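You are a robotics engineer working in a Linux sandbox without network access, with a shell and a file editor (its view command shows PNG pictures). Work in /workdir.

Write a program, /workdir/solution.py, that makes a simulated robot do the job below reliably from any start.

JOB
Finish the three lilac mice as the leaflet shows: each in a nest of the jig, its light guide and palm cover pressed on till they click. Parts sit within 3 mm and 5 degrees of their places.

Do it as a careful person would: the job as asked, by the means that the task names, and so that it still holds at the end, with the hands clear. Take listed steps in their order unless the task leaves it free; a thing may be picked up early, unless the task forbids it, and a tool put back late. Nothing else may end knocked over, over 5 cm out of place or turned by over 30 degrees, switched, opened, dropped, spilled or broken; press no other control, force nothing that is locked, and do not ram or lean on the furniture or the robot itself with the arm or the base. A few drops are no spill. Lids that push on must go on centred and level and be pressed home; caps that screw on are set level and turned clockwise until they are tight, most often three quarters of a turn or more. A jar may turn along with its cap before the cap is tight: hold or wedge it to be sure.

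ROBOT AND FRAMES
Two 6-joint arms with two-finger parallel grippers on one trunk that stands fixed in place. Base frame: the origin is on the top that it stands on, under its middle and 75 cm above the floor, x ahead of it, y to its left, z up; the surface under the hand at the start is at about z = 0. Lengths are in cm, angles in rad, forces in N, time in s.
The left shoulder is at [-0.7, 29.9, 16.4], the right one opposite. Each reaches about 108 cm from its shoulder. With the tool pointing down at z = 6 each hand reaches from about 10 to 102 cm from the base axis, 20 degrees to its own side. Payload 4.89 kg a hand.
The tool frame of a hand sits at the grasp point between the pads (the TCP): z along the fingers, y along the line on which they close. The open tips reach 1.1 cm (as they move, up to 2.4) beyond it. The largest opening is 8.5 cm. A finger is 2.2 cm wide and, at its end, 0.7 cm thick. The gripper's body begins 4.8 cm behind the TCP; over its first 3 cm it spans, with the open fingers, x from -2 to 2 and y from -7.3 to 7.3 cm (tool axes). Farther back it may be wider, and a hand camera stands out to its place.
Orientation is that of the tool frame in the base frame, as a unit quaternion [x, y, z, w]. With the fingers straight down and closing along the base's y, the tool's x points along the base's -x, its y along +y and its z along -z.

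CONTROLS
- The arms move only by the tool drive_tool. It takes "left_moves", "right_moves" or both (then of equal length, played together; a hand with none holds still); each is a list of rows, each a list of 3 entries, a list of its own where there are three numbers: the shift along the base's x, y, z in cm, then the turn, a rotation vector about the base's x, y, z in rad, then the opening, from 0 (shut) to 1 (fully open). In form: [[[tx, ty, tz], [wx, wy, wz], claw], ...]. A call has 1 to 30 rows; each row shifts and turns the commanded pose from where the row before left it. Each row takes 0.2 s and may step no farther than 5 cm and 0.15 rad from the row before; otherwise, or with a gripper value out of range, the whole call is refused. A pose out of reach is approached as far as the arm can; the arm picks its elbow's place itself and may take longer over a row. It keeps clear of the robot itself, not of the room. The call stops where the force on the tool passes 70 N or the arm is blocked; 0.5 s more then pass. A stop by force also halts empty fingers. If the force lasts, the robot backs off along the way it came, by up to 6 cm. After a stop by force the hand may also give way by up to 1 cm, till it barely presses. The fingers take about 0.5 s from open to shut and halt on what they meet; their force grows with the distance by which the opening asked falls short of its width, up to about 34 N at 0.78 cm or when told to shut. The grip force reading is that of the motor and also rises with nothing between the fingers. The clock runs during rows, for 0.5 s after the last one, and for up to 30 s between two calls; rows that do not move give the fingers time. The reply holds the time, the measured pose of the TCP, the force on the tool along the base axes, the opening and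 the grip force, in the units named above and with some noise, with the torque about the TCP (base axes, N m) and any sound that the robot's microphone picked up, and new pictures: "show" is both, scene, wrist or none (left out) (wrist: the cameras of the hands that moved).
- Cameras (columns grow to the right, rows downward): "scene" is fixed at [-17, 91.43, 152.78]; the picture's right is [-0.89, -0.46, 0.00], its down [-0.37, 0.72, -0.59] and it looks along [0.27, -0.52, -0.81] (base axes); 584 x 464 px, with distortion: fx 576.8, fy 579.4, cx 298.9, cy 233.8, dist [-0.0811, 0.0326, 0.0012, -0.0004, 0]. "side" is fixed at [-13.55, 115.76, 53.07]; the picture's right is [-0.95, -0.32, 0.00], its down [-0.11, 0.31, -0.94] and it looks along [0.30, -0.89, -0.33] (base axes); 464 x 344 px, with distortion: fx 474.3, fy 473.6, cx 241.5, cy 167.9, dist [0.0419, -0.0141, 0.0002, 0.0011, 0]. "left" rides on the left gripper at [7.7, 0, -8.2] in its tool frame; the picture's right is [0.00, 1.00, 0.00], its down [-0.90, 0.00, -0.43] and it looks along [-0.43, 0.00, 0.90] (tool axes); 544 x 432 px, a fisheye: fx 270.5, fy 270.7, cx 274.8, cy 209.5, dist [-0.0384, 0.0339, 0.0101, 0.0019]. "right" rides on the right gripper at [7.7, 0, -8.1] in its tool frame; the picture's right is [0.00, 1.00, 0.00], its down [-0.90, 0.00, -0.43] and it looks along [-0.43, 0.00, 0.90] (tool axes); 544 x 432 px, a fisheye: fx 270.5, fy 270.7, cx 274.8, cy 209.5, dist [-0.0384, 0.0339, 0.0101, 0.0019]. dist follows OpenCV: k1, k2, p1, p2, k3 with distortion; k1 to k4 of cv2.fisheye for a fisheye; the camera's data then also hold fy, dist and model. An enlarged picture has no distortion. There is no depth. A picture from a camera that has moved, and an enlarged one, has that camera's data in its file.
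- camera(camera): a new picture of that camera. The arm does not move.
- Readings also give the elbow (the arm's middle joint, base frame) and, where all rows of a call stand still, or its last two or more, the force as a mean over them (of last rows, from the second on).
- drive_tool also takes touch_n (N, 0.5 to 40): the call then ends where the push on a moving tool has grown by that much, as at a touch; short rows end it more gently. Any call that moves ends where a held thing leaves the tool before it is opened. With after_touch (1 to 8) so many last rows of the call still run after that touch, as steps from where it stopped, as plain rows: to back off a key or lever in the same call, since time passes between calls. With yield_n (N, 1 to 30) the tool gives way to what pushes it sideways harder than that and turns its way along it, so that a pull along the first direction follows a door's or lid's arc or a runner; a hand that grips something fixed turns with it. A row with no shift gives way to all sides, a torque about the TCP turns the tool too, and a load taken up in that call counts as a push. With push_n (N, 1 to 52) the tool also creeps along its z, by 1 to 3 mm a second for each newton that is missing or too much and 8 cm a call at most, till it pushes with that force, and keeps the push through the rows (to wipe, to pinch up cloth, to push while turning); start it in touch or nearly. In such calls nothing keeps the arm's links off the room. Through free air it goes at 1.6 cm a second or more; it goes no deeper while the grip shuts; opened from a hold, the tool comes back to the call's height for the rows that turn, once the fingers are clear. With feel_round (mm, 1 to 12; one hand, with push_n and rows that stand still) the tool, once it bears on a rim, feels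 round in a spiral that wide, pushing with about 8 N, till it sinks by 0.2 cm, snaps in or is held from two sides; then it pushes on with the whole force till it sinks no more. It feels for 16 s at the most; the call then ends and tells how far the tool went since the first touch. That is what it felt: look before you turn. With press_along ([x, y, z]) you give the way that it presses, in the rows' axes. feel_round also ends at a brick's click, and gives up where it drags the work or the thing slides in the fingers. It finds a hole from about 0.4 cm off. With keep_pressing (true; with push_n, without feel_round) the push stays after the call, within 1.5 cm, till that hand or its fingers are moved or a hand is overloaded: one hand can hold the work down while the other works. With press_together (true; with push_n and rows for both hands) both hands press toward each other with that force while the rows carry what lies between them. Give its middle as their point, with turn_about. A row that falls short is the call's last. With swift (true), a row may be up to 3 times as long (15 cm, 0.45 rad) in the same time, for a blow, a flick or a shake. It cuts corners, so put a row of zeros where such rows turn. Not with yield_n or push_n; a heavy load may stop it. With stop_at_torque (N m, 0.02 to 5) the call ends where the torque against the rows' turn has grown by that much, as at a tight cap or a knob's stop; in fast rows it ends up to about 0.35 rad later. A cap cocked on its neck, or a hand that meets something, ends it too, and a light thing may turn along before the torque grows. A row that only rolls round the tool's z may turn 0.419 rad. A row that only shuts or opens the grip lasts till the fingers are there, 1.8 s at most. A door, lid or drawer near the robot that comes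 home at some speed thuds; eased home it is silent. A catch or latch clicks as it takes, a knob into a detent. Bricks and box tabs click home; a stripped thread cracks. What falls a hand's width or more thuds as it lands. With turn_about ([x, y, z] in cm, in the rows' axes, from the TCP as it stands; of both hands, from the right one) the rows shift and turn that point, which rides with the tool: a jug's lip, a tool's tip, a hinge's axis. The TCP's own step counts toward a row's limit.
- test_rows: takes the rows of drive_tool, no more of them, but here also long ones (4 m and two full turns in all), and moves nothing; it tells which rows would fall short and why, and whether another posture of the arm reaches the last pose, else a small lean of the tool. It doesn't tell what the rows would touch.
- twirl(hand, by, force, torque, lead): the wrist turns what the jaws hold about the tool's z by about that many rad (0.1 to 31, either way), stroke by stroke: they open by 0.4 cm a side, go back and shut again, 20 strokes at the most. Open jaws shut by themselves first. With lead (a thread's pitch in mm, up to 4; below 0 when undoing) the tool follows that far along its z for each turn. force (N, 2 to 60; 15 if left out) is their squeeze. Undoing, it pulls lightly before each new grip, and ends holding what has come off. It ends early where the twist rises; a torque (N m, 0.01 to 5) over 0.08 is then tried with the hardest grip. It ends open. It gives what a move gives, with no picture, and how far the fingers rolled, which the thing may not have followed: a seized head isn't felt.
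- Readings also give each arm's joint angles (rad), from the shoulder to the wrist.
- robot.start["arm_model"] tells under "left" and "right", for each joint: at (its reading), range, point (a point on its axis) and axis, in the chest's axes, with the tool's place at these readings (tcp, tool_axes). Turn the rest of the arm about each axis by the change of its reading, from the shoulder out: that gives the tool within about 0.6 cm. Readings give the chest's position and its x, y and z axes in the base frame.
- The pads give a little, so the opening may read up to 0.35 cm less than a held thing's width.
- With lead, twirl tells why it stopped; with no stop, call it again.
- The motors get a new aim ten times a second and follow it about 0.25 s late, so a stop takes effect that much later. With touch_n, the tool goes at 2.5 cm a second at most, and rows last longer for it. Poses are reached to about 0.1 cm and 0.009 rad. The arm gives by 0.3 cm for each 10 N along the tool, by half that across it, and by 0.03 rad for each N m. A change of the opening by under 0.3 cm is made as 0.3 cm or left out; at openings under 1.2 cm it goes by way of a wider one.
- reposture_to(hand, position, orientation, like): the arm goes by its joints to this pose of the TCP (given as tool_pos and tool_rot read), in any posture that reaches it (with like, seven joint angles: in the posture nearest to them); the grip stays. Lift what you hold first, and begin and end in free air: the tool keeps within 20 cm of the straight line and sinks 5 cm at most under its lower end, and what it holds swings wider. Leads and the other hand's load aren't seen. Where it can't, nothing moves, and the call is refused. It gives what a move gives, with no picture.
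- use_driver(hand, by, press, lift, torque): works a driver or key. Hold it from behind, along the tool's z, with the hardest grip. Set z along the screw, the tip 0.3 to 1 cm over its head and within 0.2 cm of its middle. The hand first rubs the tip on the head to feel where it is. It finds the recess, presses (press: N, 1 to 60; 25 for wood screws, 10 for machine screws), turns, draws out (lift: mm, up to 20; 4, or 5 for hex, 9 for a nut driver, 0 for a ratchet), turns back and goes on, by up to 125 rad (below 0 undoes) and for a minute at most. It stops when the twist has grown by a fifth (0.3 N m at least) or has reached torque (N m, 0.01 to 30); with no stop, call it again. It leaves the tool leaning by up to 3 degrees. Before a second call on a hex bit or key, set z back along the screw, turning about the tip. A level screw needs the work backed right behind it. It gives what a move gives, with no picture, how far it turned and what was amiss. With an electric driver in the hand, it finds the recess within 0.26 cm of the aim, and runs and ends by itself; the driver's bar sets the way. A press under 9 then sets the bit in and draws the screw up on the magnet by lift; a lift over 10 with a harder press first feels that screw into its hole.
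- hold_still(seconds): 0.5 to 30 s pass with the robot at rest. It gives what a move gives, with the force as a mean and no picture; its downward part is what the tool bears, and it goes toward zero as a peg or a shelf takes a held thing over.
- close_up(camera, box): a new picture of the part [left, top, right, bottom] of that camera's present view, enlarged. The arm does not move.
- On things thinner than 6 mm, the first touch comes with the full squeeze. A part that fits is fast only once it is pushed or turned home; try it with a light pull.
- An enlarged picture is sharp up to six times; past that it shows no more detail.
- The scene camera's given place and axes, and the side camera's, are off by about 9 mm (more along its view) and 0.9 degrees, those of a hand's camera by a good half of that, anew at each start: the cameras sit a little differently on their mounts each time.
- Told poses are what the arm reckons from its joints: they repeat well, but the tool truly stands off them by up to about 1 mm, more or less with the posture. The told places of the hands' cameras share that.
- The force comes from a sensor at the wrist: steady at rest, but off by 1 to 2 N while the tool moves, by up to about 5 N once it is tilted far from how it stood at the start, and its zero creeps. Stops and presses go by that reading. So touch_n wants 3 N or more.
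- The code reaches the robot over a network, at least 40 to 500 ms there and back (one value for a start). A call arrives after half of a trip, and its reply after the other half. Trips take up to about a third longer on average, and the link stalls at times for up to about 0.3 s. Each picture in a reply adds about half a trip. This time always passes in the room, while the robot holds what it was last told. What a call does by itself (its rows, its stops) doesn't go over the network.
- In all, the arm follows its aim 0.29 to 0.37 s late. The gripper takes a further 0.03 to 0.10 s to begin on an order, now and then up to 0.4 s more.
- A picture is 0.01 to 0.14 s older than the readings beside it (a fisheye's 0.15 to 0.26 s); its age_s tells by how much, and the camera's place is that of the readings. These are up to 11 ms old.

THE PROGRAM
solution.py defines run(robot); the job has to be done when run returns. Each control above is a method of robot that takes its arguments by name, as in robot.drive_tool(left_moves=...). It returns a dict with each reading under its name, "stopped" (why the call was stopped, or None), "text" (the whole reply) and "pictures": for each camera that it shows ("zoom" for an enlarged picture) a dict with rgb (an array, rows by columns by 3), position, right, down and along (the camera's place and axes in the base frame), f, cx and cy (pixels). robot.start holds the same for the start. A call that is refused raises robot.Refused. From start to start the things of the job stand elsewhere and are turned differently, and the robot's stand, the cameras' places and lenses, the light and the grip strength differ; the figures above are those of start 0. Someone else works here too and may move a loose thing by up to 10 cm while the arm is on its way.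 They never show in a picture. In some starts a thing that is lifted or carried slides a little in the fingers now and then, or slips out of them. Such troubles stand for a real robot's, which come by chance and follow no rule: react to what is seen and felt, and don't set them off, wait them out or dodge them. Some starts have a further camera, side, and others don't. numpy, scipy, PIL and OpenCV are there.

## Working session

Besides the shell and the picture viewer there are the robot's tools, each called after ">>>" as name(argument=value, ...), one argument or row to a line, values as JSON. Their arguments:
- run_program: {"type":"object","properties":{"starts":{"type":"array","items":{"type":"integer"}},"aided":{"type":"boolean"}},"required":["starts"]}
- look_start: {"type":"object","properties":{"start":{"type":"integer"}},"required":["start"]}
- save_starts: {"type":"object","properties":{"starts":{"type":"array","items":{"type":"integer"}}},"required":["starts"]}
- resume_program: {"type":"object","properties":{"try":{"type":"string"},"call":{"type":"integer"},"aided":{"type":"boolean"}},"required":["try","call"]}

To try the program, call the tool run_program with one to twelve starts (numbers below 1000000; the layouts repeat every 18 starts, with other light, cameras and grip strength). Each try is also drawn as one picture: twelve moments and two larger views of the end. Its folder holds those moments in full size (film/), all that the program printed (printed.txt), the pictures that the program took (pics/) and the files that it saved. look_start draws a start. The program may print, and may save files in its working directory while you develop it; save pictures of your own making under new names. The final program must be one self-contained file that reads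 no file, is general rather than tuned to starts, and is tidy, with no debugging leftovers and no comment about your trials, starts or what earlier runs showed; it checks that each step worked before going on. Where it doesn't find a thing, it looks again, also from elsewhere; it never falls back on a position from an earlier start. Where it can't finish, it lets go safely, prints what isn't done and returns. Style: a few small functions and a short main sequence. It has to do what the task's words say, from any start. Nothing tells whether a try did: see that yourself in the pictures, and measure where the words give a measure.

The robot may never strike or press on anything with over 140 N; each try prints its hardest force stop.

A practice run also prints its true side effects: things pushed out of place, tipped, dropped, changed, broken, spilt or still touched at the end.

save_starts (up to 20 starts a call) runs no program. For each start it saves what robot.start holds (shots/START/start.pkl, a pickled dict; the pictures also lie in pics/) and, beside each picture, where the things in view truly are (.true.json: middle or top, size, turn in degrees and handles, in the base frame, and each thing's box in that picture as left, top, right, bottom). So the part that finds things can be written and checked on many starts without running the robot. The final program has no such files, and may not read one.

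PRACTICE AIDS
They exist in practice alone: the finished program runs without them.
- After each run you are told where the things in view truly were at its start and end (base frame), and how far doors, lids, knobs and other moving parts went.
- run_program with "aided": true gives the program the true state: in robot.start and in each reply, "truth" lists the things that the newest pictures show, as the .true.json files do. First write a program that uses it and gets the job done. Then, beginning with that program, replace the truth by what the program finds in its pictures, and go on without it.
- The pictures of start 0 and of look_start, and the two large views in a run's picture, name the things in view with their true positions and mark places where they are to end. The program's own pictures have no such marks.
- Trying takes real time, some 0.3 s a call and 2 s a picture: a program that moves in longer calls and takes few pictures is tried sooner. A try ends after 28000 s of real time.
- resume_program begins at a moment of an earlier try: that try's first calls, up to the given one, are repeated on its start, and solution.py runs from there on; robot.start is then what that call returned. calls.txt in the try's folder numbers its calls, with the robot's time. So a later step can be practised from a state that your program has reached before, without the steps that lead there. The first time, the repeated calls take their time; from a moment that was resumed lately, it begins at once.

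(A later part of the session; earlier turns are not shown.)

```bash
cd /workdir; sed -n 760,1110p solution.py
```

```text
        pose = feel_height(arm, pose, grip)
    else:
        arm.move(pose @ grip @ frame(z=4))
    blocked = arm.touches(pose @ grip, 6)
    if not near(arm.pose @ inv(grip), measure(arm, kind, pose), min(0.7 + 0.4 * failures, 1.5)):
        raise Trouble(f"the {kind.name} is not between the fingers")
    if not blocked:
        arm.settle(pose @ grip)
    held = inv(arm.pose) @ pose if blocked else inv(grip)
    close_on(arm, kind, arm.pose)
    if kind is COVER and blocked and arm.squeeze < 7 and failures % 4 < 3:
        twist(arm, kind)
    arm.rise(CARRY_Z)
    return held


def check_hold(arm, kind, held):
    """The pose of a thing in the hand, which changes when it slides."""
    if not arm.holds(kind):
        raise Trouble(f"the {kind.name} has slipped out")
    return inv(arm.pose) @ measure(arm, kind, arm.pose @ held, kind.in_hand)


def hover(arm, kind, held, goal):
    """Bring a held thing to just over its goal; returns its pose in the hand."""
    arm.move(frame(z=5.5) @ goal @ inv(held))
    for height in kind.hovers:
        arm.touches(frame(z=height) @ goal @ inv(held), 8, 0.5)
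        held = check_hold(arm, kind, held)
    return held


def release(arm, opening):
    arm.grip(opening)
    arm.put_back_at = None
    arm.move(arm.pose @ frame(z=5))


def set_down(arm, kind, held, goal):
    arm.settle(frame(z=1.2) @ goal @ inv(held))
    arm.touches(frame(z=-.3) @ goal @ inv(held), 5)
    release(arm, min(kind.open, 7.8))


def let_go(arm):
    """Put back what the hand still holds, and draw it clear."""
    arm.shift(STILL)
    holding = arm.squeeze > 1.5 and arm.width > 0.15
    if holding and arm.put_back_at is not None:
        with suppress(Trouble):
            arm.rise(CARRY_Z)
            arm.move(frame(z=CARRY_Z - arm.put_back_at[2, 3]) @ arm.put_back_at)
            arm.touches(arm.put_back_at, 4)
    with suppress(Trouble):
        release(arm, arm.width + 1.0 * holding)
    with suppress(Trouble):
        arm.rise(CARRY_Z)


def shift(bench, kind, tiers, pose, spots):
    """Move a thing to one of some spots; returns that spot."""
    grip, spot = choose_grip(bench, tiers, pose, spots)
    held = pick_up(bench, kind, pose, grip)
    set_down(bench.arm, kind, hover(bench.arm, kind, held, spot), spot)
    return spot


def fetch(bench, kind, pose, goal):
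    """Pick a thing up. One that lies too awkwardly to go straight to its goal is first shifted to a vacated place."""
    spot = bench.vacated.setdefault(kind.name, pose)
    try:
        grip, _ = choose_grip(bench, ranked(bench, kind.grips, pose), pose, [goal])
    except OutOfReach:
        pose = shift(bench, kind, ranked(bench, kind.steep, pose), pose, [spot, turned(spot, 180)])
        grip, _ = choose_grip(bench, ranked(bench, kind.grips, pose), pose, [goal])
    return pick_up(bench, kind, pose, grip)


# ---------------------------------------------------------------- rescuing what has slipped out

def lift_out(arm, gap):
    """Take a cover from a gap between the mice, whichever way up it is."""
    arm.grip(8.5)
    arm.move(gap @ frame(0, 0, 10, 90))
    arm.touches(gap @ frame(0, 0, 3.3, 90), 4)
    for opening in np.arange(6.6, 2, -.4):
        arm.grip(opening)
        if arm.squeeze > 4:
            break
    arm.put_back_at = CLEARING @ frame(z=2.4)
    raise Trouble("the palm cover has to be set down first")


def brush_off(bench):
    """Draw the fingertips just over the back of each mouse, to push off a cover that has landed on one."""
    arm = bench.arm_for(*[bench.arm.jig @ frame(x, y, 5) for x, y in [(-9.5, -10), (-9.5, 10), (10, 10), (10, -10)]])
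    arm.grip(3.3)
    for y in NEST_YS:
        along = [arm.jig @ frame(x, y, z + 2.3) for x, z in MOUSE_BACK]
        across = [arm.jig @ frame(2, y + side, 6.8) for side in (-4, 2)]
        for track in (along, along[::-1], across):
            arm.move(frame(z=5) @ track[0])
            caught = arm.drive(arm.rows([arm.unwound(pose) for pose in track], 0.5), touch_n=6)["stopped"]
            arm.rise(CARRY_Z + 1)
            if not caught:
                break


def find_dropped(bench, kind, mishap):
    """What lies near the place of a mishap. Unless a cover shows there clear of the mice, they are brushed first."""
    if kind is COVER:
        with suppress(Trouble):
            found, pose = bench.locate([kind] + kind.dropped, mishap)
            if norm(pose[:2, 3] - mishap) < 18 and any(np.abs(bench.on_jig(pose)) > (5.5, 15)):
                return found, pose
        brush_off(bench)
    return bench.locate([kind] + kind.dropped, mishap)


def turn_over(bench, kind, pose):
    """Tip a thing back onto its foot, to the left of the jig. While other mice lie there, a mouse is only put aside."""
    spot, upright = frame(40, bench.arm.jig[1, 3] + 38, 0, 45), np.degrees(np.arctan2(pose[2, 0], pose[2, 2]))
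    rest, grip, landings = max(kind.ways, key=lambda way: way[0][2, :3] @ pose[2, :3])
    if len(bench.done) < 2 and MOUSE.name in bench.vacated:
        spot, landings = bench.vacated[MOUSE.name], []
    if not near(pose, spot @ rest, 2.5, 20):
        grips = [waist_grips(kind, np.add(upright, tilts)) for tilts in ([0], [20, -20, 35, -35])]
        pose = shift(bench, kind, ranked(bench, grips, pose), pose, [spot @ rest])
    bench.vacated.pop(MOUSE.name, None)
    if landings:
        if bench.arm.side != "left":
            bench.swap()
        shift(bench, kind, [[grip]], pose, [spot @ landing for landing in landings])
        bench.arm.rise(HIGH_Z)
    return spot[:2, 3]


def floor_under(arm, foot, opening):
    """How low the fingertips of a vertical hand can get at a place."""
    along, across, height = place(inv(foot) @ arm.jig, FIXTURES).T
    return np.max((height - 2.2 * (np.abs(across) - opening / 2 - .7).clip(0))[np.abs(along) < 1.3], initial=0)


def plan_pinch(arm, guide, spot):
    """How a vertical hand pinches a fallen guide at a spot, and how much room its fingers have there."""
    x, y, _, yaw = numbers(guide @ spot)[:4]
    along, across, height = place(inv(frame(x, y, 0, yaw)) @ guide, GUIDE_BODY).T
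    between = (np.abs(along) < 1.3) & (np.abs(across) < 1.5)
    low, high, level = across[between].min(), across[between].max(), height[between].mean()
    foot, opening = frame(x, y, 0, yaw) @ frame(y=(low + high) / 2), max(1.3, high - low + .6)
    floor = floor_under(arm, foot, opening)
    hemmed_in = level < min(floor + .05, 2.5)
    room = min(level - floor_under(arm, foot, .2), 0) - .4 if hemmed_in else min(level + .2 - floor, .5)
    return SimpleNamespace(foot=foot, level=level, opening=opening, room=room, hemmed_in=hemmed_in,
                           hand=foot @ frame(z=max(floor, level - .4) + 2.3),
                           at_shoulder=any(spot is shoulder for shoulder in FALLEN.shoulders))


def choose_pinch(bench, guide):
    """The spot of a fallen guide that has the most room round it; a shoulder if that will do."""
    def merit(pinch):
        at_leaflet = place(inv(bench.arm.jig) @ pinch.hand, [(-10, 0, 0), (0, 7, 0), (0, -7, 0)])[:, 0].max() > 14
        tries = bench.tries(pinch.hand, 1, 180)
        return pinch.room + .2 * pinch.at_shoulder - .1 * pinch.opening - .2 * tries - at_leaflet

    pinches = [plan_pinch(bench.arm, guide, spot) for spot in FALLEN.shoulders + FALLEN.spots]
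    pinches.sort(key=merit, reverse=True)
    hand, _ = choose_grip(bench, [[pinch.hand for pinch in pinches[:6]]], frame(), [frame()])
    return next(pinch for pinch in pinches if pinch.hand is hand)


def slide_out(arm, pinch):
    """Lay the shut fingertips on a fallen guide and slide it away from what hems it in."""
    fixtures = place(arm.jig, FIXTURES)
    offsets = (pinch.foot[:3, 3] - fixtures[fixtures[:, 2] > pinch.level])[:, :2]
    away = (offsets / (1 + norm(offsets, axis=1, keepdims=True) ** 4)).sum(0)
    arm.grip(0)
    arm.move(pinch.foot @ frame(z=pinch.level + 3.6))
    arm.touches(pinch.foot @ frame(z=pinch.level + 2.2), 3, 0.1)
    arm.drive([[STILL, STILL, 0]] * 5 + [[[*0.2 * away / norm(away), 0], STILL, 0]] * 12, push_n=7, yield_n=12)


def pinch_up(bench, guide):
    """Lift a fallen guide by its edges; returns its pose in the hand."""
    guide = guide if guide[2, 0] > 0 else guide @ frame(yaw=180)
    pinch, arm = choose_pinch(bench, guide), bench.arm
    arm.grip(pinch.opening)
    arm.move(frame(z=5) @ pinch.hand)
    bench.tried.append(pinch.hand)
    if pinch.hemmed_in:
        slide_out(arm, pinch)
        raise Trouble("the light guide had to be slid out first")
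    arm.settle(frame(z=1.5) @ pinch.hand)
    arm.touches(frame(z=-.2 * min(bench.tries(pinch.hand, 5, 180), 4)) @ pinch.hand, 4, 0.15)
    if arm.pose[2, 3] > pinch.hand[2, 3] + .3:
        raise Trouble("the fingers find no room beside the light guide")
    held = inv(arm.pose) @ guide
    on_edge = held[2, 0] < 0.3
    close_on(arm, FALLEN, CLEARING @ frame(z=2.2, roll=-20 * on_edge))
    if arm.touches(frame(z=2) @ arm.pose, 10):
        arm.put_back_at = None
        raise Trouble("the light guide is caught")
    arm.rise(CARRY_Z)
    if not pinch.at_shoulder or held[2, 0] < 0.95:
        raise Trouble("the light guide has to be set down first")
    return check_hold(arm, FALLEN, held)


def hand_over(bench, held):
    """Pass a guide that is held by its shoulder to the other hand, which takes it by its faces."""
    giver, taker = bench.arm, bench.spare
    giver.move(frame(30, 0, 17, 90 * giver.sign, -45) @ inv(held))
    guide = giver.pose @ check_hold(giver, FALLEN, held)
    grip = max(GUIDE.grips[0], key=lambda grip: (guide @ grip)[0, 0])
    taker.unpark()
    taker.move(guide @ grip @ frame(z=7))
    taker.settle(feel_height(taker, guide, grip) @ grip)
    close_on(taker, GUIDE, giver.put_back_at)
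    release(giver, FALLEN.open)
    bench.swap()
    return inv(grip)


# ---------------------------------------------------------------- putting together

def lay_guide(bench, y, held):
    """Bring the guide up against the wall of its groove, and lower it along that till a finger rests on the wall."""
    arm = bench.arm
    for _ in range(5):
        mouse = bench.mouse(y)
        goal, forward = mouse @ frame(z=.8) @ GUIDE.seat @ inv(held), -mouse[:3, 0]
        arm.settle(frame(*-.25 * forward) @ goal)
        free = arm.force
        for _ in range(10):
            arm.shift(0.08 * forward)
            if (free - arm.force) @ forward > 1.3 and (goal - arm.pose)[:3, 3] @ forward < .08:
                break
        rests = arm.touches(frame(z=-1) @ arm.pose, 5)
        if not arm.holds(GUIDE):
            break
        if rests and arm.pose[2, 3] < mouse[2, 3] + 6.4:
            return release(arm, 1.0)
    raise Trouble("the light guide does not go into its groove")


def lay_cover(bench, y, held):
    """Lower the cover just behind the guide."""
    arm, goal = bench.arm, bench.mouse(y) @ frame(.07) @ COVER.seat @ inv(held)
    arm.settle(frame(z=1.2) @ goal)
    arm.touches(frame(z=.1) @ goal, 4, 0.15)
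    arm.settle(frame(z=arm.pose[2, 3] - goal[2, 3]) @ goal)
    release(arm, 7.5)


def press_home(arm, kind, mouse):
    """Press on a part with shut fingers, harder and harder, till it clicks."""
    yaw = 0 if kind is COVER else 90 * np.sign(numbers(inv(mouse) @ arm.pose)[3])
    contact = mouse @ frame(*kind.button, yaw) @ frame(z=2.4)
    arm.grip(0)
    arm.move(frame(z=3) @ contact)
    arm.settle(frame(z=.6) @ contact)
    free = arm.force[2]
    for _ in range(14):
        if arm.clicked or arm.force[2] - free > 48:
            break
        arm.shift([0, 0, -.25])
    arm.shift([0, 0, 4])
    if not arm.clicked:
        raise Trouble(f"the {kind.name} did not click")


def lay(bench, kind, held, y):
    """Put a held mouse into a nest, or a held part onto the mouse in that nest."""
    held = hover(bench.arm, kind, held, bench.seat(kind, y))
    if kind is GUIDE:
        lay_guide(bench, y, held)
    elif kind is COVER:
        lay_cover(bench, y, held)
    else:
        set_down(bench.arm, kind, held, bench.seat(kind, y))


def secure(bench, kind, y):
    if kind is MOUSE:
        return bench.check_mouse(y)
    mouse = bench.mouse(y)
    seated(bench.arm, kind, mouse @ kind.seat)
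    press_home(bench.arm, kind, mouse)
    bench.mouse(y)


def find(bench, kind, y, mishap):
    """The next thing of a kind. After a mishap, look for it at its seat and then round the place of the mishap."""
    arm, seat = bench.arm, bench.seat(kind, y)
    if mishap is None:
        return bench.locate([kind], arm.jig[:2, 3] + kind.supply)
    if norm(mishap - seat[:2, 3]) < 8:
        with suppress(Trouble):
            arm.grip(8.5)
            arm.move(seat @ kind.grips[0][0] @ frame(z=7))
            return kind, measure(arm, kind, seat)
    found, pose = find_dropped(bench, kind, mishap)
    if found is MOUSE and bench.tries(pose @ MOUSE.grips[0][0], 1.5, 180) % 3 == 2:
        return HEMMED_IN, pose
    if found is kind:
        return kind, pose
    along, across = bench.on_jig(pose)
    if found is TIPPED and abs(along) < 7.5 and abs(abs(across) - 5) < 2.5:
        lift_out(bench.arm, bench.arm.jig @ frame(along, 5 * np.sign(across)))
    pose = inspect(bench, found, pose)
    return (kind if pose[2, 2] > 0.95 and pose[2, 3] < 3 else found), pose


def in_groove(bench, guide, y):
    return near(guide, bench.seat(GUIDE, y), 1) and near(guide, bench.mouse(y) @ GUIDE.seat, *GUIDE.play)


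def install(bench, kind, y):
    mishap = None
    for _ in range(ATTEMPTS):
        try:
            found, pose = find(bench, kind, y, mishap)
            if found is TIPPED or found is OVERTURNED:
                found, pose = bench.locate([kind], turn_over(bench, found, pose))
            if found is FALLEN:
                lay(bench, kind, hand_over(bench, pinch_up(bench, pose)), y)
            elif not (kind is GUIDE and in_groove(bench, pose, y)):
                lay(bench, found, fetch(bench, found, pose, bench.seat(kind, y)), y)
            secure(bench, kind, y)
            return bench.done.append((kind, y))
        except Trouble as trouble:
            print(f"Trying again: {trouble}.")
            bench.clear_up()
            mishap = bench.arm.pose[:2, 3]
    raise Trouble(f"the {kind.name} could not be fitted")


def run(robot):
    bench, to_do = Bench(robot), [(kind, y) for kind in (MOUSE, GUIDE, COVER) for y in NEST_YS]
    try:
        bench.set_up()
        while to_do:
            install(bench, *to_do[0])
            to_do.pop(0)
    except (Trouble, robot.Refused) as trouble:
        print(f"Stopped: {trouble}. Not done:", ", ".join(f"{kind.name} {NEST_YS.index(y) + 1}" for kind, y in to_do))
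    with suppress(Trouble, robot.Refused):
        bench.clear_up()
        bench.arm.rise(HIGH_Z)
```

>>> run_program(
  starts=[418,419,420,421,422,423,424,425,426,427,428,429],
)

```text
start 418: the program ran to its end; ended at 831 s after 449 calls; force stops 0; side effects: none; picture: runs/080_start418/film.png
truly, at the start (base frame, cm): bare lilac mouse middle [30.3, 33.0, 1.9], turned -107.0 degrees; bare lilac mouse middle [13.9, 3.5, 1.9], turned 29.0 degrees; bare lilac mouse middle [38.4, 47.7, 1.9], turned -143.0 degrees; pink light guide middle [28.8, -23.8, 1.6], turned -90.0 degrees; lilac palm cover middle [28.7, -34.3, 1.6], turned -95.0 degrees; pink light guide middle [37.0, -23.8, 1.6], turned -90.0 degrees; lilac palm cover middle [36.8, -34.5, 1.6], turned -89.0 degrees; pink light guide middle [45.2, -23.8, 1.6], turned -90.0 degrees; lilac palm cover middle [44.6, -33.2, 1.6], turned -87.0 degrees; leaflet middle [65.6, 0.2, 13.3], turned -88.0 degrees; yellow speed button middle [29.4, 33.2, 3.4], slid to -0.0 (shut 0.0, open 0.1); yellow thumb button middle [28.2, 30.4, 2.2], slid to -0.0 (shut 0.0, open 0.1); left mouse button middle [27.2, 32.0, 2.7], turned to -0.0 degrees (shut 0.0, open 1.0); right mouse button middle [28.3, 35.5, 2.7], turned to -0.0 degrees (shut 0.0, open 1.0); scroll wheel middle [27.0, 34.0, 2.4], turned to -0.0 degrees (shut 0.0, open 360.0); yellow speed button middle [37.8, 48.5, 3.4], slid to -0.0 (shut 0.0, open 0.1)
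truly, at the end (base frame, cm): bare lilac mouse middle [37.7, -10.1, 2.9], turned -90.0 degrees; bare lilac mouse middle [37.6, 10.1, 2.9], turned -89.0 degrees; bare lilac mouse middle [37.6, 0.1, 2.9], turned -90.0 degrees; pink light guide middle [38.6, 10.1, 3.8], turned -89.0 degrees; lilac palm cover middle [41.4, 10.1, 3.4], turned -89.0 degrees; pink light guide middle [38.7, 0.1, 3.8], turned -90.0 degrees; lilac palm cover middle [41.5, 0.1, 3.4], turned -90.0 degrees; pink light guide middle [38.7, -10.1, 3.8], turned -90.0 degrees; lilac palm cover middle [41.5, -10.1, 3.4], turned -90.0 degrees; yellow speed button middle [36.6, 10.0, 4.4], slid to -0.0 (shut 0.0, open 0.1); left mouse button middle [35.0, 8.2, 3.7], turned to -0.0 degrees (shut 0.0, open 1.0); right mouse button middle [34.9, 11.8, 3.7], turned to -0.0 degrees (shut 0.0, open 1.0); yellow thumb button middle [36.4, 7.0, 3.2], slid to -0.0 (shut 0.0, open 0.1); yellow speed button middle [36.7, 0.1, 4.4], slid to -0.0 (shut 0.0, open 0.1); scroll wheel middle [34.1, 10.0, 3.4], turned to -0.0 degrees (shut 0.0, open 360.0); right mouse button middle [35.0, 1.9, 3.7], turned to -0.0 degrees (shut 0.0, open 1.0)
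truly, parts that move: yellow speed button slides from 0 (shut) to 1 (open) mm: -0 at the start, -0 to -0 on the way, -0 at the end; yellow thumb button slides from 0 (shut) to 1 (open) mm: -0 at the start, -0 to -0 on the way, -0 at the end; left mouse button turns from 0 (shut) to 1 (open) degrees: -0 at the start, -0 to -0 on the way, -0 at the end; right mouse button turns from 0 (shut) to 1 (open) degrees: -0 at the start, -0 to -0 on the way, -0 at the end; scroll wheel turns from 0 (shut) to 360 (open) degrees: -0 at the start, -0 to -0 on the way, -0 at the end; right mouse button turns from 0 (shut) to 1 (open) degrees: -0 at the start, -0 to -0 on the way, -0 at the end; right mouse button turns from 0 (shut) to 1 (open) degrees: -0 at the start, -0 to -0 on the way, -0 at the end; left mouse button turns from 0 (shut) to 1 (open) degrees: -0 at the start, -0 to -0 on the way, -0 at the end

start 419: the program ran to its end; ended at 1261 s after 695 calls; force stops 0; side effects: none; picture: runs/080_start419/film.png
truly, at the start (base frame, cm): bare lilac mouse middle [23.6, 20.2, 1.9], turned 101.0 degrees; bare lilac mouse middle [48.1, 22.2, 1.9], turned -77.0 degrees; bare lilac mouse middle [29.7, 38.5, 1.9], turned -84.0 degrees; pink light guide middle [23.8, -23.8, 1.6], turned -90.0 degrees; lilac palm cover middle [22.5, -34.0, 1.6], turned -95.0 degrees; pink light guide middle [32.0, -23.8, 1.6], turned -90.0 degrees; lilac palm cover middle [32.5, -33.3, 1.6], turned -87.0 degrees; pink light guide middle [40.2, -23.8, 1.6], turned -90.0 degrees; lilac palm cover middle [40.8, -34.1, 1.6], turned -83.0 degrees; leaflet middle [59.1, -6.7, 13.3], turned -95.0 degrees; yellow speed button middle [47.1, 22.0, 3.4], slid to -0.0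 (shut 0.0, open 0.1); yellow thumb button middle [47.5, 18.9, 2.2], slid to -0.0 (shut 0.0, open 0.1); left mouse button middle [45.9, 19.9, 2.7], turned to -0.0 degrees (shut 0.0, open 1.0); scroll wheel middle [44.7, 21.5, 2.4], turned to -0.0 degrees (shut 0.0, open 360.0); right mouse button middle [45.1, 23.4, 2.7], turned to -0.0 degrees (shut 0.0, open 1.0); right mouse button middle [26.5, 19.0, 2.7], turned to -0.0 degrees (shut 0.0, open 1.0)
truly, at the end (base frame, cm): bare lilac mouse middle [32.6, 10.0, 2.9], turned -90.0 degrees; bare lilac mouse middle [32.6, 0.1, 2.9], turned -86.0 degrees; bare lilac mouse middle [32.6, -10.2, 2.9], turned -90.0 degrees; pink light guide middle [33.7, 10.0, 3.8], turned -90.0 degrees; lilac palm cover middle [39.2, -5.2, 2.2], turned 124.0 degrees; pink light guide middle [33.7, 0.1, 3.8], turned -86.0 degrees; lilac palm cover middle [36.5, 0.3, 3.4], turned -86.0 degrees; pink light guide middle [33.6, -10.2, 3.8], turned -91.0 degrees; lilac palm cover middle [36.4, -10.2, 3.4], turned -90.0 degrees; yellow speed button middle [31.7, 0.0, 4.4], slid to -0.0 (shut 0.0, open 0.1); leaflet middle [59.1, -6.7, 13.3], turned -95.0 degrees; yellow speed button middle [31.6, -10.2, 4.4], slid to -0.0 (shut 0.0, open 0.1); left mouse button middle [30.1, -1.9, 3.7], turned to -0.0 degrees (shut 0.0, open 1.0); right mouse button middle [29.9, -8.3, 3.7], turned to -0.0 degrees (shut 0.0, open 1.0); right mouse button middle [29.9, 1.7, 3.7], turned to -0.0 degrees (shut 0.0, open 1.0); scroll wheel middle [29.2, -0.2, 3.4], turned to 0.0 degrees (shut 0.0, open 360.0)
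truly, parts that move: yellow speed button slides from 0 (shut) to 1 (open) mm: -0 at the start, -0 to -0 on the way, -0 at the end; yellow thumb button slides from 0 (shut) to 1 (open) mm: -0 at the start, -0 to -0 on the way, -0 at the end; left mouse button turns from 0 (shut) to 1 (open) degrees: -0 at the start, -0 to -0 on the way, -0 at the end; scroll wheel turns from 0 (shut) to 360 (open) degrees: -0 at the start, -0 to -0 on the way, 0 at the end; right mouse button turns from 0 (shut) to 1 (open) degrees: -0 at the start, -0 to -0 on the way, -0 at the end; right mouse button turns from 0 (shut) to 1 (open) degrees: -0 at the start, -0 to -0 on the way, -0 at the end; right mouse button turns from 0 (shut) to 1 (open) degrees: -0 at the start, -0 to -0 on the way, -0 at the end; right mouse button turns from 0 (shut) to 1 (open) degrees: -0 at the start, -0 to -0 on the way, -0 at the end
Trying again: the left arm did not arrive: stopped in row 17 (left hand): the held thing left the tool; the commanded pose is now the measured one.
Trying again: the palm cover is not between the fingers.
Trying again: the palm cover is not between the fingers.
Trying again: the palm cover is not between the fingers.
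Trying again: the palm cover is not between the fingers.
Trying again: the palm cover was not gripped.
Trying again: the palm cover was not gripped.
Trying again: the palm cover was not gripped.
Trying again: the palm cover was not gripped.
Trying again: the palm cover was not gripped.
Trying again: the palm cover was not gripped.
Trying again: the palm cover was not gripped.
Trying again: the palm cover had to be turned first.
Trying again: the palm cover is not between the fingers.
Trying again: the palm cover is not between the fingers.
Trying again: the palm cover is not between the fingers.
Stopped: the palm cover could not be fitted. Not done: palm cover 3

start 420: the program ran to its end; ended at 1413 s after 681 calls; force stops 0; side effects: none; picture: runs/080_start420/film.png
truly, at the start (base frame, cm): bare lilac mouse middle [21.1, 11.2, 1.9], turned -70.0 degrees; bare lilac mouse middle [43.5, 16.3, 1.9], turned 135.0 degrees; bare lilac mouse middle [21.5, 36.8, 1.9], turned -147.0 degrees; pink light guide middle [28.8, -33.8, 1.6], turned -90.0 degrees; lilac palm cover middle [27.8, -44.0, 1.6], turned -95.0 degrees; pink light guide middle [37.0, -33.8, 1.6], turned -90.0 degrees; lilac palm cover middle [37.1, -43.4, 1.6], turned -79.0 degrees; pink light guide middle [45.2, -33.8, 1.6], turned -90.0 degrees; lilac palm cover middle [45.2, -43.1, 1.6], turned -90.0 degrees; leaflet middle [64.4, 3.4, 13.3], turned -91.0 degrees; yellow speed button middle [44.2, 17.0, 3.4], slid to -0.0 (shut 0.0, open 0.1); right mouse button middle [46.7, 17.0, 2.7], turned to -0.0 degrees (shut 0.0, open 1.0); scroll wheel middle [46.0, 18.8, 2.4], turned to -0.0 degrees (shut 0.0, open 360.0); left mouse button middle [44.1, 19.5, 2.7],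 turned to -0.0 degrees (shut 0.0, open 1.0); yellow thumb button middle [42.2, 19.4, 2.2], slid to -0.0 (shut 0.0, open 0.1); yellow thumb button middle [20.9, 7.8, 2.2], slid to -0.0 (shut 0.0, open 0.1)
truly, at the end (base frame, cm): bare lilac mouse middle [37.6, -10.0, 2.9], turned -89.0 degrees; bare lilac mouse middle [37.8, -20.1, 2.9], turned -90.0 degrees; bare lilac mouse middle [37.7, 0.1, 2.9], turned -90.0 degrees; pink light guide middle [38.7, 0.1, 3.8], turned -90.0 degrees; lilac palm cover middle [41.5, 0.1, 3.4], turned -91.0 degrees; pink light guide middle [38.7, -10.0, 3.8], turned -89.0 degrees; lilac palm cover middle [41.5, -10.0, 3.4], turned -89.0 degrees; pink light guide middle [38.8, -20.1, 3.8], turned -90.0 degrees; lilac palm cover middle [41.6, -20.1, 3.4], turned -89.0 degrees; yellow speed button middle [36.7, 0.1, 4.4], slid to -0.0 (shut 0.0, open 0.1); left mouse button middle [35.0, -1.7, 3.7], turned to -0.0 degrees (shut 0.0, open 1.0); right mouse button middle [35.0, 1.9, 3.7], turned to -0.0 degrees (shut 0.0, open 1.0); yellow thumb button middle [36.4, -3.0, 3.2], slid to -0.0 (shut 0.0, open 0.1); scroll wheel middle [34.2, 0.1, 3.4], turned to -0.0 degrees (shut 0.0, open 360.0); yellow speed button middle [36.6, -10.0, 4.4], slid to -0.0 (shut 0.0, open 0.1); right mouse button middle [34.9, -8.2, 3.7], turned to -0.0 degrees (shut 0.0, open 1.0)
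truly, parts that move: yellow speed button slides from 0 (shut) to 1 (open) mm: -0 at the start, -0 to -0 on the way, -0 at the end; right mouse button turns from 0 (shut) to 1 (open) degrees: -0 at the start, -0 to -0 on the way, -0 at the end; scroll wheel turns from 0 (shut) to 360 (open) degrees: -0 at the start, -0.1 to -0 on the way, -0 at the end; left mouse button turns from 0 (shut) to 1 (open) degrees: -0 at the start, -0 to -0 on the way, -0 at the end; yellow thumb button slides from 0 (shut) to 1 (open) mm: -0 at the start, -0 to -0 on the way, -0 at the end; right mouse button turns from 0 (shut) to 1 (open) degrees: -0 at the start, -0 to -0 on the way, -0 at the end; right mouse button turns from 0 (shut) to 1 (open) degrees: -0 at the start, -0 to -0 on the way, -0 at the end; right mouse button turns from 0 (shut) to 1 (open) degrees: -0 at the start, -0 to -0 on the way, -0 at the end
Trying again: the left arm did not arrive: stopped in row 5 (left hand): the held thing left the tool; the commanded pose is now the measured one.
Trying again: the right arm did not arrive: stopped in row 15 (right hand): the held thing left the tool; the commanded pose is now the measured one.
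Trying again: the right arm did not arrive: stopped in row 11 (right hand): the held thing left the tool; the commanded pose is now the measured one.
Trying again: the light guide had to be slid out first.
Trying again: the light guide had to be slid out first.
Trying again: the light guide had to be slid out first.
Trying again: the light guide is caught.
Trying again: the light guide had to be slid out first.

start 421: the program ran to its end; ended at 1210 s after 657 calls; force stops 1, the hardest at 70 N; side effects: none; picture: runs/080_start421/film.png
truly, at the start (base frame, cm): bare lilac mouse middle [26.9, 20.9, 1.9], turned 124.0 degrees; bare lilac mouse middle [53.9, 21.6, 1.9], turned 19.0 degrees; bare lilac mouse middle [23.0, 40.0, 1.9], turned 96.0 degrees; pink light guide middle [23.8, -28.8, 1.6], turned -90.0 degrees; lilac palm cover middle [23.5, -37.1, 1.6], turned -86.0 degrees; pink light guide middle [32.0, -28.8, 1.6], turned -90.0 degrees; lilac palm cover middle [32.8, -37.2, 1.6], turned -89.0 degrees; pink light guide middle [40.2, -28.8, 1.6], turned -90.0 degrees; lilac palm cover middle [40.6, -38.5, 1.6], turned -82.0 degrees; leaflet middle [58.7, -10.2, 13.3], turned -82.0 degrees; right mouse button middle [53.1, 18.5, 2.7], turned to -0.0 degrees (shut 0.0, open 1.0); scroll wheel middle [55.1, 18.3, 2.4], turned to -0.0 degrees (shut 0.0, open 360.0); yellow speed button middle [54.2, 20.7, 3.4], slid to -0.0 (shut 0.0, open 0.1); left mouse button middle [56.5, 19.7, 2.7], turned to -0.0 degrees (shut 0.0, open 1.0)
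truly, at the end (base frame, cm): bare lilac mouse middle [32.6, -15.1, 2.9], turned -90.0 degrees; bare lilac mouse middle [32.6, -5.0, 2.9], turned -90.0 degrees; bare lilac mouse middle [32.7, 5.1, 2.9], turned -90.0 degrees; pink light guide middle [33.8, 5.1, 3.8], turned -91.0 degrees; lilac palm cover middle [36.5, 5.1, 3.4], turned -91.0 degrees; pink light guide middle [33.7, -5.0, 3.8], turned -90.0 degrees; lilac palm cover middle [36.5, -5.0, 3.4], turned -91.0 degrees; pink light guide middle [33.7, -15.1, 3.8], turned -90.0 degrees; lilac palm cover middle [36.5, -15.1, 3.4], turned -90.0 degrees; yellow speed button middle [31.7, 5.1, 4.4], slid to -0.0 (shut 0.0, open 0.1); left mouse button middle [30.0, 3.3, 3.7], turned to -0.0 degrees (shut 0.0, open 1.0); right mouse button middle [30.0, 6.9, 3.7], turned to -0.0 degrees (shut 0.0, open 1.0); yellow thumb button middle [31.4, 2.0, 3.2], slid to -0.0 (shut 0.0, open 0.1); yellow speed button middle [31.7, -5.0, 4.4], slid to -0.0 (shut 0.0, open 0.1); scroll wheel middle [29.2, 5.1, 3.4], turned to -0.0 degrees (shut 0.0, open 360.0); right mouse button middle [30.0, -3.2, 3.7], turned to -0.0 degrees (shut 0.0, open 1.0)
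truly, parts that move: right mouse button turns from 0 (shut) to 1 (open) degrees: -0 at the start, -0 to -0 on the way, -0 at the end; scroll wheel turns from 0 (shut) to 360 (open) degrees: -0 at the start, -0 to -0 on the way, -0 at the end; yellow speed button slides from 0 (shut) to 1 (open) mm: -0 at the start, -0 to -0 on the way, -0 at the end; left mouse button turns from 0 (shut) to 1 (open) degrees: -0 at the start, -0 to -0 on the way, -0 at the end; yellow thumb button slides from 0 (shut) to 1 (open) mm: -0 at the start, -0 to -0 on the way, -0 at the end; right mouse button turns from 0 (shut) to 1 (open) degrees: -0 at the start, -0 to -0 on the way, -0 at the end; right mouse button turns from 0 (shut) to 1 (open) degrees: -0 at the start, -0 to -0 on the way, -0 at the end; scroll wheel turns from 0 (shut) to 360 (open) degrees: -0 at the start, -0 to -0 on the way, -0 at the end
Trying again: the left arm did not arrive: stopped in row 9 (left hand): the held thing left the tool; the commanded pose is now the measured one.
Trying again: the left arm did not arrive: stopped in row 11 (left hand): the held thing left the tool; the commanded pose is now the measured one.
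Trying again: the light guide has to be set down first.
Trying again: the right arm did not arrive: stopped in row 2 (left hand): the held thing left the tool; the commanded pose is now the measured one.
Trying again: the light guide has to be set down first.

start 422: the program ran to its end; ended at 844 s after 450 calls; force stops 0; side effects: none; picture: runs/080_start422/film.png
truly, at the start (base frame, cm): bare lilac mouse middle [9.9, 24.9, 1.9], turned -47.0 degrees; bare lilac mouse middle [32.8, 61.5, 1.9], turned -82.0 degrees; bare lilac mouse middle [14.9, 72.9, 1.9], turned -47.0 degrees; pink light guide middle [23.8, 1.2, 1.6], turned -90.0 degrees; lilac palm cover middle [24.1, -8.0, 1.6], turned -93.0 degrees; pink light guide middle [32.0, 1.2, 1.6], turned -90.0 degrees; lilac palm cover middle [31.3, -7.7, 1.6], turned -90.0 degrees; pink light guide middle [40.2, 1.2, 1.6], turned -90.0 degrees; lilac palm cover middle [41.2, -7.2, 1.6], turned -88.0 degrees; yellow speed button middle [31.8, 61.3, 3.4], slid to -0.0 (shut 0.0, open 0.1); leaflet middle [58.0, 24.2, 13.3], turned -88.0 degrees; right mouse button middle [29.9, 62.9, 2.7], turned to -0.0 degrees (shut 0.0, open 1.0); left mouse button middle [30.4, 59.3, 2.7], turned to -0.0 degrees (shut 0.0, open 1.0); yellow thumb button middle [32.0, 58.3, 2.2], slid to -0.0 (shut 0.0, open 0.1); scroll wheel middle [29.4, 61.0, 2.4], turned to -0.0 degrees (shut 0.0, open 360.0); yellow thumb button middle [16.1, 69.8, 2.2], slid to -0.0 (shut 0.0, open 0.1)
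truly, at the end (base frame, cm): bare lilac mouse middle [32.7, 35.0, 2.9], turned -89.0 degrees; bare lilac mouse middle [32.7, 14.9, 2.9], turned -90.0 degrees; bare lilac mouse middle [32.7, 25.1, 2.9], turned -90.0 degrees; pink light guide middle [33.8, 35.0, 3.8], turned -90.0 degrees; lilac palm cover middle [36.6, 35.1, 3.4], turned -91.0 degrees; pink light guide middle [33.7, 25.1, 3.8], turned -90.0 degrees; lilac palm cover middle [36.5, 25.0, 3.4], turned -91.0 degrees; pink light guide middle [33.7, 14.9, 3.8], turned -91.0 degrees; lilac palm cover middle [36.5, 14.9, 3.4], turned -90.0 degrees; yellow speed button middle [31.7, 35.0, 4.4], slid to -0.0 (shut 0.0, open 0.1); left mouse button middle [30.1, 33.2, 3.7], turned to -0.0 degrees (shut 0.0, open 1.0); right mouse button middle [30.0, 36.8, 3.7], turned to -0.0 degrees (shut 0.0, open 1.0); yellow thumb button middle [31.5, 31.9, 3.2], slid to -0.0 (shut 0.0, open 0.1); scroll wheel middle [29.3, 35.0, 3.4], turned to -0.0 degrees (shut 0.0, open 360.0); yellow speed button middle [31.7, 25.1, 4.4], slid to -0.0 (shut 0.0, open 0.1); right mouse button middle [30.0, 26.9, 3.7], turned to -0.0 degrees (shut 0.0, open 1.0)
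truly, parts that move: yellow speed button slides from 0 (shut) to 1 (open) mm: -0 at the start, -0 to -0 on the way, -0 at the end; right mouse button turns from 0 (shut) to 1 (open) degrees: -0 at the start, -0 to -0 on the way, -0 at the end; left mouse button turns from 0 (shut) to 1 (open) degrees: -0 at the start, -0 to -0 on the way, -0 at the end; yellow thumb button slides from 0 (shut) to 1 (open) mm: -0 at the start, -0 to -0 on the way, -0 at the end; scroll wheel turns from 0 (shut) to 360 (open) degrees: -0 at the start, -0 to -0 on the way, -0 at the end; left mouse button turns from 0 (shut) to 1 (open) degrees: -0 at the start, -0 to -0 on the way, -0 at the end; left mouse button turns from 0 (shut) to 1 (open) degrees: -0 at the start, -0 to -0 on the way, -0 at the end; right mouse button turns from 0 (shut) to 1 (open) degrees: -0 at the start, -0 to -0 on the way, -0 at the end

start 423: the program ran to its end; ended at 801 s after 448 calls; force stops 0; side effects: none; picture: runs/080_start423/film.png
truly, at the start (base frame, cm): bare lilac mouse middle [44.7, 41.4, 1.9], turned 89.0 degrees; bare lilac mouse middle [21.9, 13.6, 1.9], turned 42.0 degrees; bare lilac mouse middle [37.2, 25.2, 1.9], turned 151.0 degrees; pink light guide middle [28.8, -33.8, 1.6], turned -90.0 degrees; lilac palm cover middle [29.0, -43.0, 1.6], turned -89.0 degrees; pink light guide middle [37.0, -33.8, 1.6], turned -90.0 degrees; lilac palm cover middle [36.8, -42.8, 1.6], turned -99.0 degrees; pink light guide middle [45.2, -33.8, 1.6], turned -90.0 degrees; lilac palm cover middle [44.5, -44.2, 1.6], turned -87.0 degrees; leaflet middle [60.7, 1.7, 13.3], turned -85.0 degrees; right mouse button middle [40.0, 26.6, 2.7], turned to -0.0 degrees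 (shut 0.0, open 1.0); yellow speed button middle [37.6, 26.0, 3.4], slid to -0.0 (shut 0.0, open 0.1); scroll wheel middle [38.8, 28.2, 2.4], turned to -0.0 degrees (shut 0.0, open 360.0); left mouse button middle [36.8, 28.4, 2.7], turned to -0.0 degrees (shut 0.0, open 1.0); yellow thumb button middle [35.1, 27.8, 2.2], slid to -0.0 (shut 0.0, open 0.1); left mouse button middle [25.1, 12.8, 2.7], turned to -0.0 degrees (shut 0.0, open 1.0)
truly, at the end (base frame, cm): bare lilac mouse middle [37.7, 0.0, 2.9], turned -90.0 degrees; bare lilac mouse middle [37.6, -9.9, 2.9], turned -91.0 degrees; bare lilac mouse middle [37.7, -20.1, 2.9], turned -89.0 degrees; pink light guide middle [38.8, 0.0, 3.8], turned -90.0 degrees; lilac palm cover middle [41.6, 0.0, 3.4], turned -89.0 degrees; pink light guide middle [38.7, -9.9, 3.8], turned -90.0 degrees; lilac palm cover middle [41.5, -9.9, 3.4], turned -91.0 degrees; pink light guide middle [38.8, -20.0, 3.8], turned -89.0 degrees; lilac palm cover middle [41.6, -20.0, 3.4], turned -89.0 degrees; yellow speed button middle [36.8, 0.0, 4.4], slid to -0.0 (shut 0.0, open 0.1); right mouse button middle [35.0, 1.8, 3.7], turned to -0.0 degrees (shut 0.0, open 1.0); left mouse button middle [35.1, -1.9, 3.7], turned to -0.0 degrees (shut 0.0, open 1.0); yellow thumb button middle [36.5, -3.1, 3.2], slid to -0.0 (shut 0.0, open 0.1); yellow speed button middle [36.7, -9.9, 4.4], slid to -0.0 (shut 0.0, open 0.1); leaflet middle [60.7, 1.7, 13.3], turned -85.0 degrees; scroll wheel middle [34.3, 0.0, 3.4], turned to 0.0 degrees (shut 0.0, open 360.0)
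truly, parts that move: right mouse button turns from 0 (shut) to 1 (open) degrees: -0 at the start, -0 to -0 on the way, -0 at the end; yellow speed button slides from 0 (shut) to 1 (open) mm: -0 at the start, -0 to -0 on the way, -0 at the end; scroll wheel turns from 0 (shut) to 360 (open) degrees: -0 at the start, -0 to -0 on the way, 0 at the end; left mouse button turns from 0 (shut) to 1 (open) degrees: -0 at the start, -0 to -0 on the way, -0 at the end; yellow thumb button slides from 0 (shut) to 1 (open) mm: -0 at the start, -0 to -0 on the way, -0 at the end; left mouse button turns from 0 (shut) to 1 (open) degrees: -0 at the start, -0 to -0 on the way, -0 at the end; left mouse button turns from 0 (shut) to 1 (open) degrees: -0 at the start, -0 to -0 on the way, -0 at the end; scroll wheel turns from 0 (shut) to 360 (open) degrees: -0 at the start, -0 to -0 on the way, -0 at the end

start 424: the program ran to its end; ended at 968 s after 532 calls; force stops 0; side effects: none; picture: runs/080_start424/film.png
truly, at the start (base frame, cm): bare lilac mouse middle [42.6, 18.4, 1.9], turned 89.0 degrees; bare lilac mouse middle [14.1, 10.5, 1.9], turned -99.0 degrees; bare lilac mouse middle [21.8, 36.2, 1.9], turned 137.0 degrees; pink light guide middle [28.8, -33.8, 1.6], turned -90.0 degrees; lilac palm cover middle [27.5, -42.8, 1.6], turned -94.0 degrees; pink light guide middle [37.0, -33.8, 1.6], turned -90.0 degrees; lilac palm cover middle [37.8, -43.5, 1.6], turned -89.0 degrees; pink light guide middle [45.2, -33.8, 1.6], turned -90.0 degrees; lilac palm cover middle [45.7, -42.6, 1.6], turned -86.0 degrees; leaflet middle [63.3, -7.0, 13.3], turned -92.0 degrees; right mouse button middle [45.2, 16.5, 2.7], turned to -0.0 degrees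 (shut 0.0, open 1.0); yellow speed button middle [43.6, 18.3, 3.4], slid to -0.0 (shut 0.0, open 0.1); scroll wheel middle [46.1, 18.3, 2.4], turned to -0.0 degrees (shut 0.0, open 360.0); left mouse button middle [45.3, 20.1, 2.7], turned to -0.0 degrees (shut 0.0, open 1.0); yellow thumb button middle [43.9, 21.4, 2.2], slid to -0.0 (shut 0.0, open 0.1); yellow scroll wheel middle [36.0, -79.5, 1.8], turned -90.0 degrees
truly, at the end (base frame, cm): bare lilac mouse middle [37.6, -20.0, 2.9], turned -90.0 degrees; bare lilac mouse middle [37.7, 0.0, 2.9], turned -89.0 degrees; bare lilac mouse middle [37.7, -10.0, 2.9], turned -90.0 degrees; pink light guide middle [38.8, 0.0, 3.8], turned -90.0 degrees; lilac palm cover middle [41.5, 0.1, 3.4], turned -89.0 degrees; pink light guide middle [38.8, -10.0, 3.8], turned -90.0 degrees; lilac palm cover middle [41.6, -10.0, 3.4], turned -91.0 degrees; pink light guide middle [38.7, -20.0, 3.8], turned -90.0 degrees; lilac palm cover middle [41.4, -20.0, 3.4], turned -90.0 degrees; yellow speed button middle [36.7, 0.0, 4.4], slid to -0.0 (shut 0.0, open 0.1); right mouse button middle [35.0, 1.8, 3.7], turned to -0.0 degrees (shut 0.0, open 1.0); left mouse button middle [35.1, -1.8, 3.7], turned to -0.0 degrees (shut 0.0, open 1.0); yellow thumb button middle [36.5, -3.1, 3.2], slid to -0.0 (shut 0.0, open 0.1); scroll wheel middle [34.2, 0.0, 3.4], turned to -0.0 degrees (shut 0.0, open 360.0); yellow speed button middle [36.7, -10.0, 4.4], slid to -0.0 (shut 0.0, open 0.1); right mouse button middle [35.0, -8.1, 3.7], turned to -0.0 degrees (shut 0.0, open 1.0)
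truly, parts that move: right mouse button turns from 0 (shut) to 1 (open) degrees: -0 at the start, -0 to -0 on the way, -0 at the end; yellow speed button slides from 0 (shut) to 1 (open) mm: -0 at the start, -0 to -0 on the way, -0 at the end; scroll wheel turns from 0 (shut) to 360 (open) degrees: -0 at the start, -0 to -0 on the way, -0 at the end; left mouse button turns from 0 (shut) to 1 (open) degrees: -0 at the start, -0 to -0 on the way, -0 at the end; yellow thumb button slides from 0 (shut) to 1 (open) mm: -0 at the start, -0 to -0 on the way, -0 at the end; left mouse button turns from 0 (shut) to 1 (open) degrees: -0 at the start, -0 to -0 on the way, -0 at the end; left mouse button turns from 0 (shut) to 1 (open) degrees: -0 at the start, -0 to -0 on the way, -0 at the end; left mouse button turns from 0 (shut) to 1 (open) degrees: -0 at the start, -0 to -0 on the way, -0 at the end

start 425: the program ran to its end; ended at 792 s after 470 calls; force stops 0; side effects: none; picture: runs/080_start425/film.png
truly, at the start (base frame, cm): bare lilac mouse middle [41.6, 11.8, 1.9], turned -82.0 degrees; bare lilac mouse middle [33.0, 24.4, 1.9], turned 88.0 degrees; bare lilac mouse middle [53.5, 32.6, 1.9], turned -153.0 degrees; pink light guide middle [28.8, -33.8, 1.6], turned -90.0 degrees; lilac palm cover middle [29.2, -43.6, 1.6], turned -94.0 degrees; pink light guide middle [37.0, -33.8, 1.6], turned -90.0 degrees; lilac palm cover middle [37.4, -43.7, 1.6], turned -83.0 degrees; pink light guide middle [45.2, -33.8, 1.6], turned -90.0 degrees; lilac palm cover middle [45.5, -43.4, 1.6], turned -86.0 degrees; leaflet middle [62.8, -10.9, 13.3], turned -84.0 degrees; yellow speed button middle [40.7, 11.7, 3.4], slid to -0.0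 (shut 0.0, open 0.1); yellow thumb button middle [40.8, 8.6, 2.2], slid to -0.0 (shut 0.0, open 0.1); left mouse button middle [39.3, 9.6, 2.7], turned to -0.0 degrees (shut 0.0, open 1.0); right mouse button middle [38.8, 13.2, 2.7], turned to -0.0 degrees (shut 0.0, open 1.0); scroll wheel middle [38.2, 11.3, 2.4], turned to -0.0 degrees (shut 0.0, open 360.0); right mouse button middle [35.6, 22.4, 2.7], turned to -0.0 degrees (shut 0.0, open 1.0)
truly, at the end (base frame, cm): bare lilac mouse middle [37.7, -20.1, 2.9], turned -90.0 degrees; bare lilac mouse middle [37.7, -10.0, 2.9], turned -89.0 degrees; bare lilac mouse middle [37.7, 0.0, 2.9], turned -90.0 degrees; pink light guide middle [38.7, 0.0, 3.8], turned -90.0 degrees; lilac palm cover middle [41.5, 0.0, 3.4], turned -90.0 degrees; pink light guide middle [38.8, -10.0, 3.8], turned -89.0 degrees; lilac palm cover middle [41.6, -20.1, 3.4], turned -90.0 degrees; pink light guide middle [38.8, -20.1, 3.8], turned -89.0 degrees; lilac palm cover middle [41.6, -10.0, 3.4], turned -90.0 degrees; yellow speed button middle [36.7, 0.0, 4.4], slid to -0.0 (shut 0.0, open 0.1); left mouse button middle [35.0, -1.8, 3.7], turned to -0.0 degrees (shut 0.0, open 1.0); right mouse button middle [35.0, 1.8, 3.7], turned to -0.0 degrees (shut 0.0, open 1.0); yellow thumb button middle [36.4, -3.1, 3.2], slid to -0.0 (shut 0.0, open 0.1); yellow speed button middle [36.7, -10.0, 4.4], slid to -0.0 (shut 0.0, open 0.1); scroll wheel middle [34.2, 0.0, 3.4], turned to -0.0 degrees (shut 0.0, open 360.0); right mouse button middle [35.0, -8.2, 3.7], turned to -0.0 degrees (shut 0.0, open 1.0)
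truly, parts that move: yellow speed button slides from 0 (shut) to 1 (open) mm: -0 at the start, -0 to -0 on the way, -0 at the end; yellow thumb button slides from 0 (shut) to 1 (open) mm: -0 at the start, -0 to -0 on the way, -0 at the end; left mouse button turns from 0 (shut) to 1 (open) degrees: -0 at the start, -0 to -0 on the way, -0 at the end; right mouse button turns from 0 (shut) to 1 (open) degrees: -0 at the start, -0 to -0 on the way, -0 at the end; scroll wheel turns from 0 (shut) to 360 (open) degrees: -0 at the start, -0 to -0 on the way, -0 at the end; right mouse button turns from 0 (shut) to 1 (open) degrees: -0 at the start, -0 to -0 on the way, -0 at the end; right mouse button turns from 0 (shut) to 1 (open) degrees: -0 at the start, -0 to -0 on the way, -0 at the end; left mouse button turns from 0 (shut) to 1 (open) degrees: -0 at the start, -0 to -0 on the way, -0 at the end
Trying again: the left arm did not arrive: stopped in row 9 (left hand): the held thing left the tool; the commanded pose is now the measured one.

start 426: the program ran to its end; ended at 866 s after 448 calls; force stops 0; side effects: none; picture: runs/080_start426/film.png
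truly, at the start (base frame, cm): bare lilac mouse middle [45.4, 12.5, 1.9], turned -81.0 degrees; bare lilac mouse middle [34.3, 25.1, 1.9], turned -80.0 degrees; bare lilac mouse middle [41.5, 39.0, 1.9], turned -72.0 degrees; pink light guide middle [28.8, -33.8, 1.6], turned -90.0 degrees; lilac palm cover middle [28.2, -42.4, 1.6], turned -92.0 degrees; pink light guide middle [37.0, -33.8, 1.6], turned -90.0 degrees; lilac palm cover middle [35.5, -44.1, 1.6], turned -84.0 degrees; pink light guide middle [45.2, -33.8, 1.6], turned -90.0 degrees; lilac palm cover middle [44.3, -43.0, 1.6], turned -60.0 degrees; yellow speed button middle [44.4, 12.4, 3.4], slid to -0.0 (shut 0.0, open 0.1); yellow thumb button middle [44.6, 9.3, 2.2], slid to -0.0 (shut 0.0, open 0.1); leaflet middle [64.5, -17.3, 13.3], turned -87.0 degrees; left mouse button middle [43.1, 10.3, 2.7], turned to -0.0 degrees (shut 0.0, open 1.0); scroll wheel middle [42.0, 12.0, 2.4], turned to -0.0 degrees (shut 0.0, open 360.0); right mouse button middle [42.5, 13.9, 2.7], turned to -0.0 degrees (shut 0.0, open 1.0); yellow thumb button middle [33.7, 21.9, 2.2], slid to -0.0 (shut 0.0, open 0.1)
truly, at the end (base frame, cm): bare lilac mouse middle [37.7, -20.1, 2.9], turned -89.0 degrees; bare lilac mouse middle [37.8, -10.0, 2.9], turned -90.0 degrees; bare lilac mouse middle [37.6, 0.0, 2.9], turned -90.0 degrees; pink light guide middle [38.7, 0.0, 3.8], turned -91.0 degrees; lilac palm cover middle [41.4, 0.0, 3.4], turned -89.0 degrees; pink light guide middle [38.8, -10.0, 3.8], turned -90.0 degrees; lilac palm cover middle [41.6, -10.0, 3.4], turned -90.0 degrees; pink light guide middle [38.8, -20.1, 3.8], turned -89.0 degrees; lilac palm cover middle [41.6, -20.0, 3.4], turned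 -89.0 degrees; yellow speed button middle [36.6, 0.0, 4.4], slid to -0.0 (shut 0.0, open 0.1); right mouse button middle [34.9, 1.9, 3.7], turned to -0.0 degrees (shut 0.0, open 1.0); left mouse button middle [34.9, -1.8, 3.7], turned to -0.0 degrees (shut 0.0, open 1.0); yellow thumb button middle [36.3, -3.0, 3.2], slid to -0.0 (shut 0.0, open 0.1); yellow speed button middle [36.8, -10.0, 4.4], slid to -0.0 (shut 0.0, open 0.1); scroll wheel middle [34.1, 0.1, 3.4], turned to 0.0 degrees (shut 0.0, open 360.0); right mouse button middle [35.1, -8.2, 3.7], turned to -0.0 degrees (shut 0.0, open 1.0)
truly, parts that move: yellow speed button slides from 0 (shut) to 1 (open) mm: -0 at the start, -0 to -0 on the way, -0 at the end; yellow thumb button slides from 0 (shut) to 1 (open) mm: -0 at the start, -0 to -0 on the way, -0 at the end; left mouse button turns from 0 (shut) to 1 (open) degrees: -0 at the start, -0 to -0 on the way, -0 at the end; scroll wheel turns from 0 (shut) to 360 (open) degrees: -0 at the start, -0 to -0 on the way, 0 at the end; right mouse button turns from 0 (shut) to 1 (open) degrees: -0 at the start, -0 to -0 on the way, -0 at the end; right mouse button turns from 0 (shut) to 1 (open) degrees: -0 at the start, -0 to -0 on the way, -0 at the end; right mouse button turns from 0 (shut) to 1 (open) degrees: -0 at the start, -0 to -0 on the way, -0 at the end; left mouse button turns from 0 (shut) to 1 (open) degrees: -0 at the start, -0 to -0 on the way, -0 at the end

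start 427: the program ran to its end; ended at 761 s after 453 calls; force stops 0; side effects: none; picture: runs/080_start427/film.png
truly, at the start (base frame, cm): bare lilac mouse middle [5.2, 18.4, 1.9], turned 88.0 degrees; bare lilac mouse middle [21.7, 42.6, 1.9], turned -100.0 degrees; bare lilac mouse middle [29.9, 54.7, 1.9], turned -75.0 degrees; pink light guide middle [18.8, -18.8, 1.6], turned -90.0 degrees; lilac palm cover middle [18.7, -29.3, 1.6], turned -95.0 degrees; pink light guide middle [27.0, -18.8, 1.6], turned -90.0 degrees; lilac palm cover middle [26.1, -29.2, 1.6], turned -87.0 degrees; pink light guide middle [35.2, -18.8, 1.6], turned -90.0 degrees; lilac palm cover middle [35.7, -29.1, 1.6], turned -85.0 degrees; leaflet middle [56.2, 5.3, 13.3], turned -86.0 degrees
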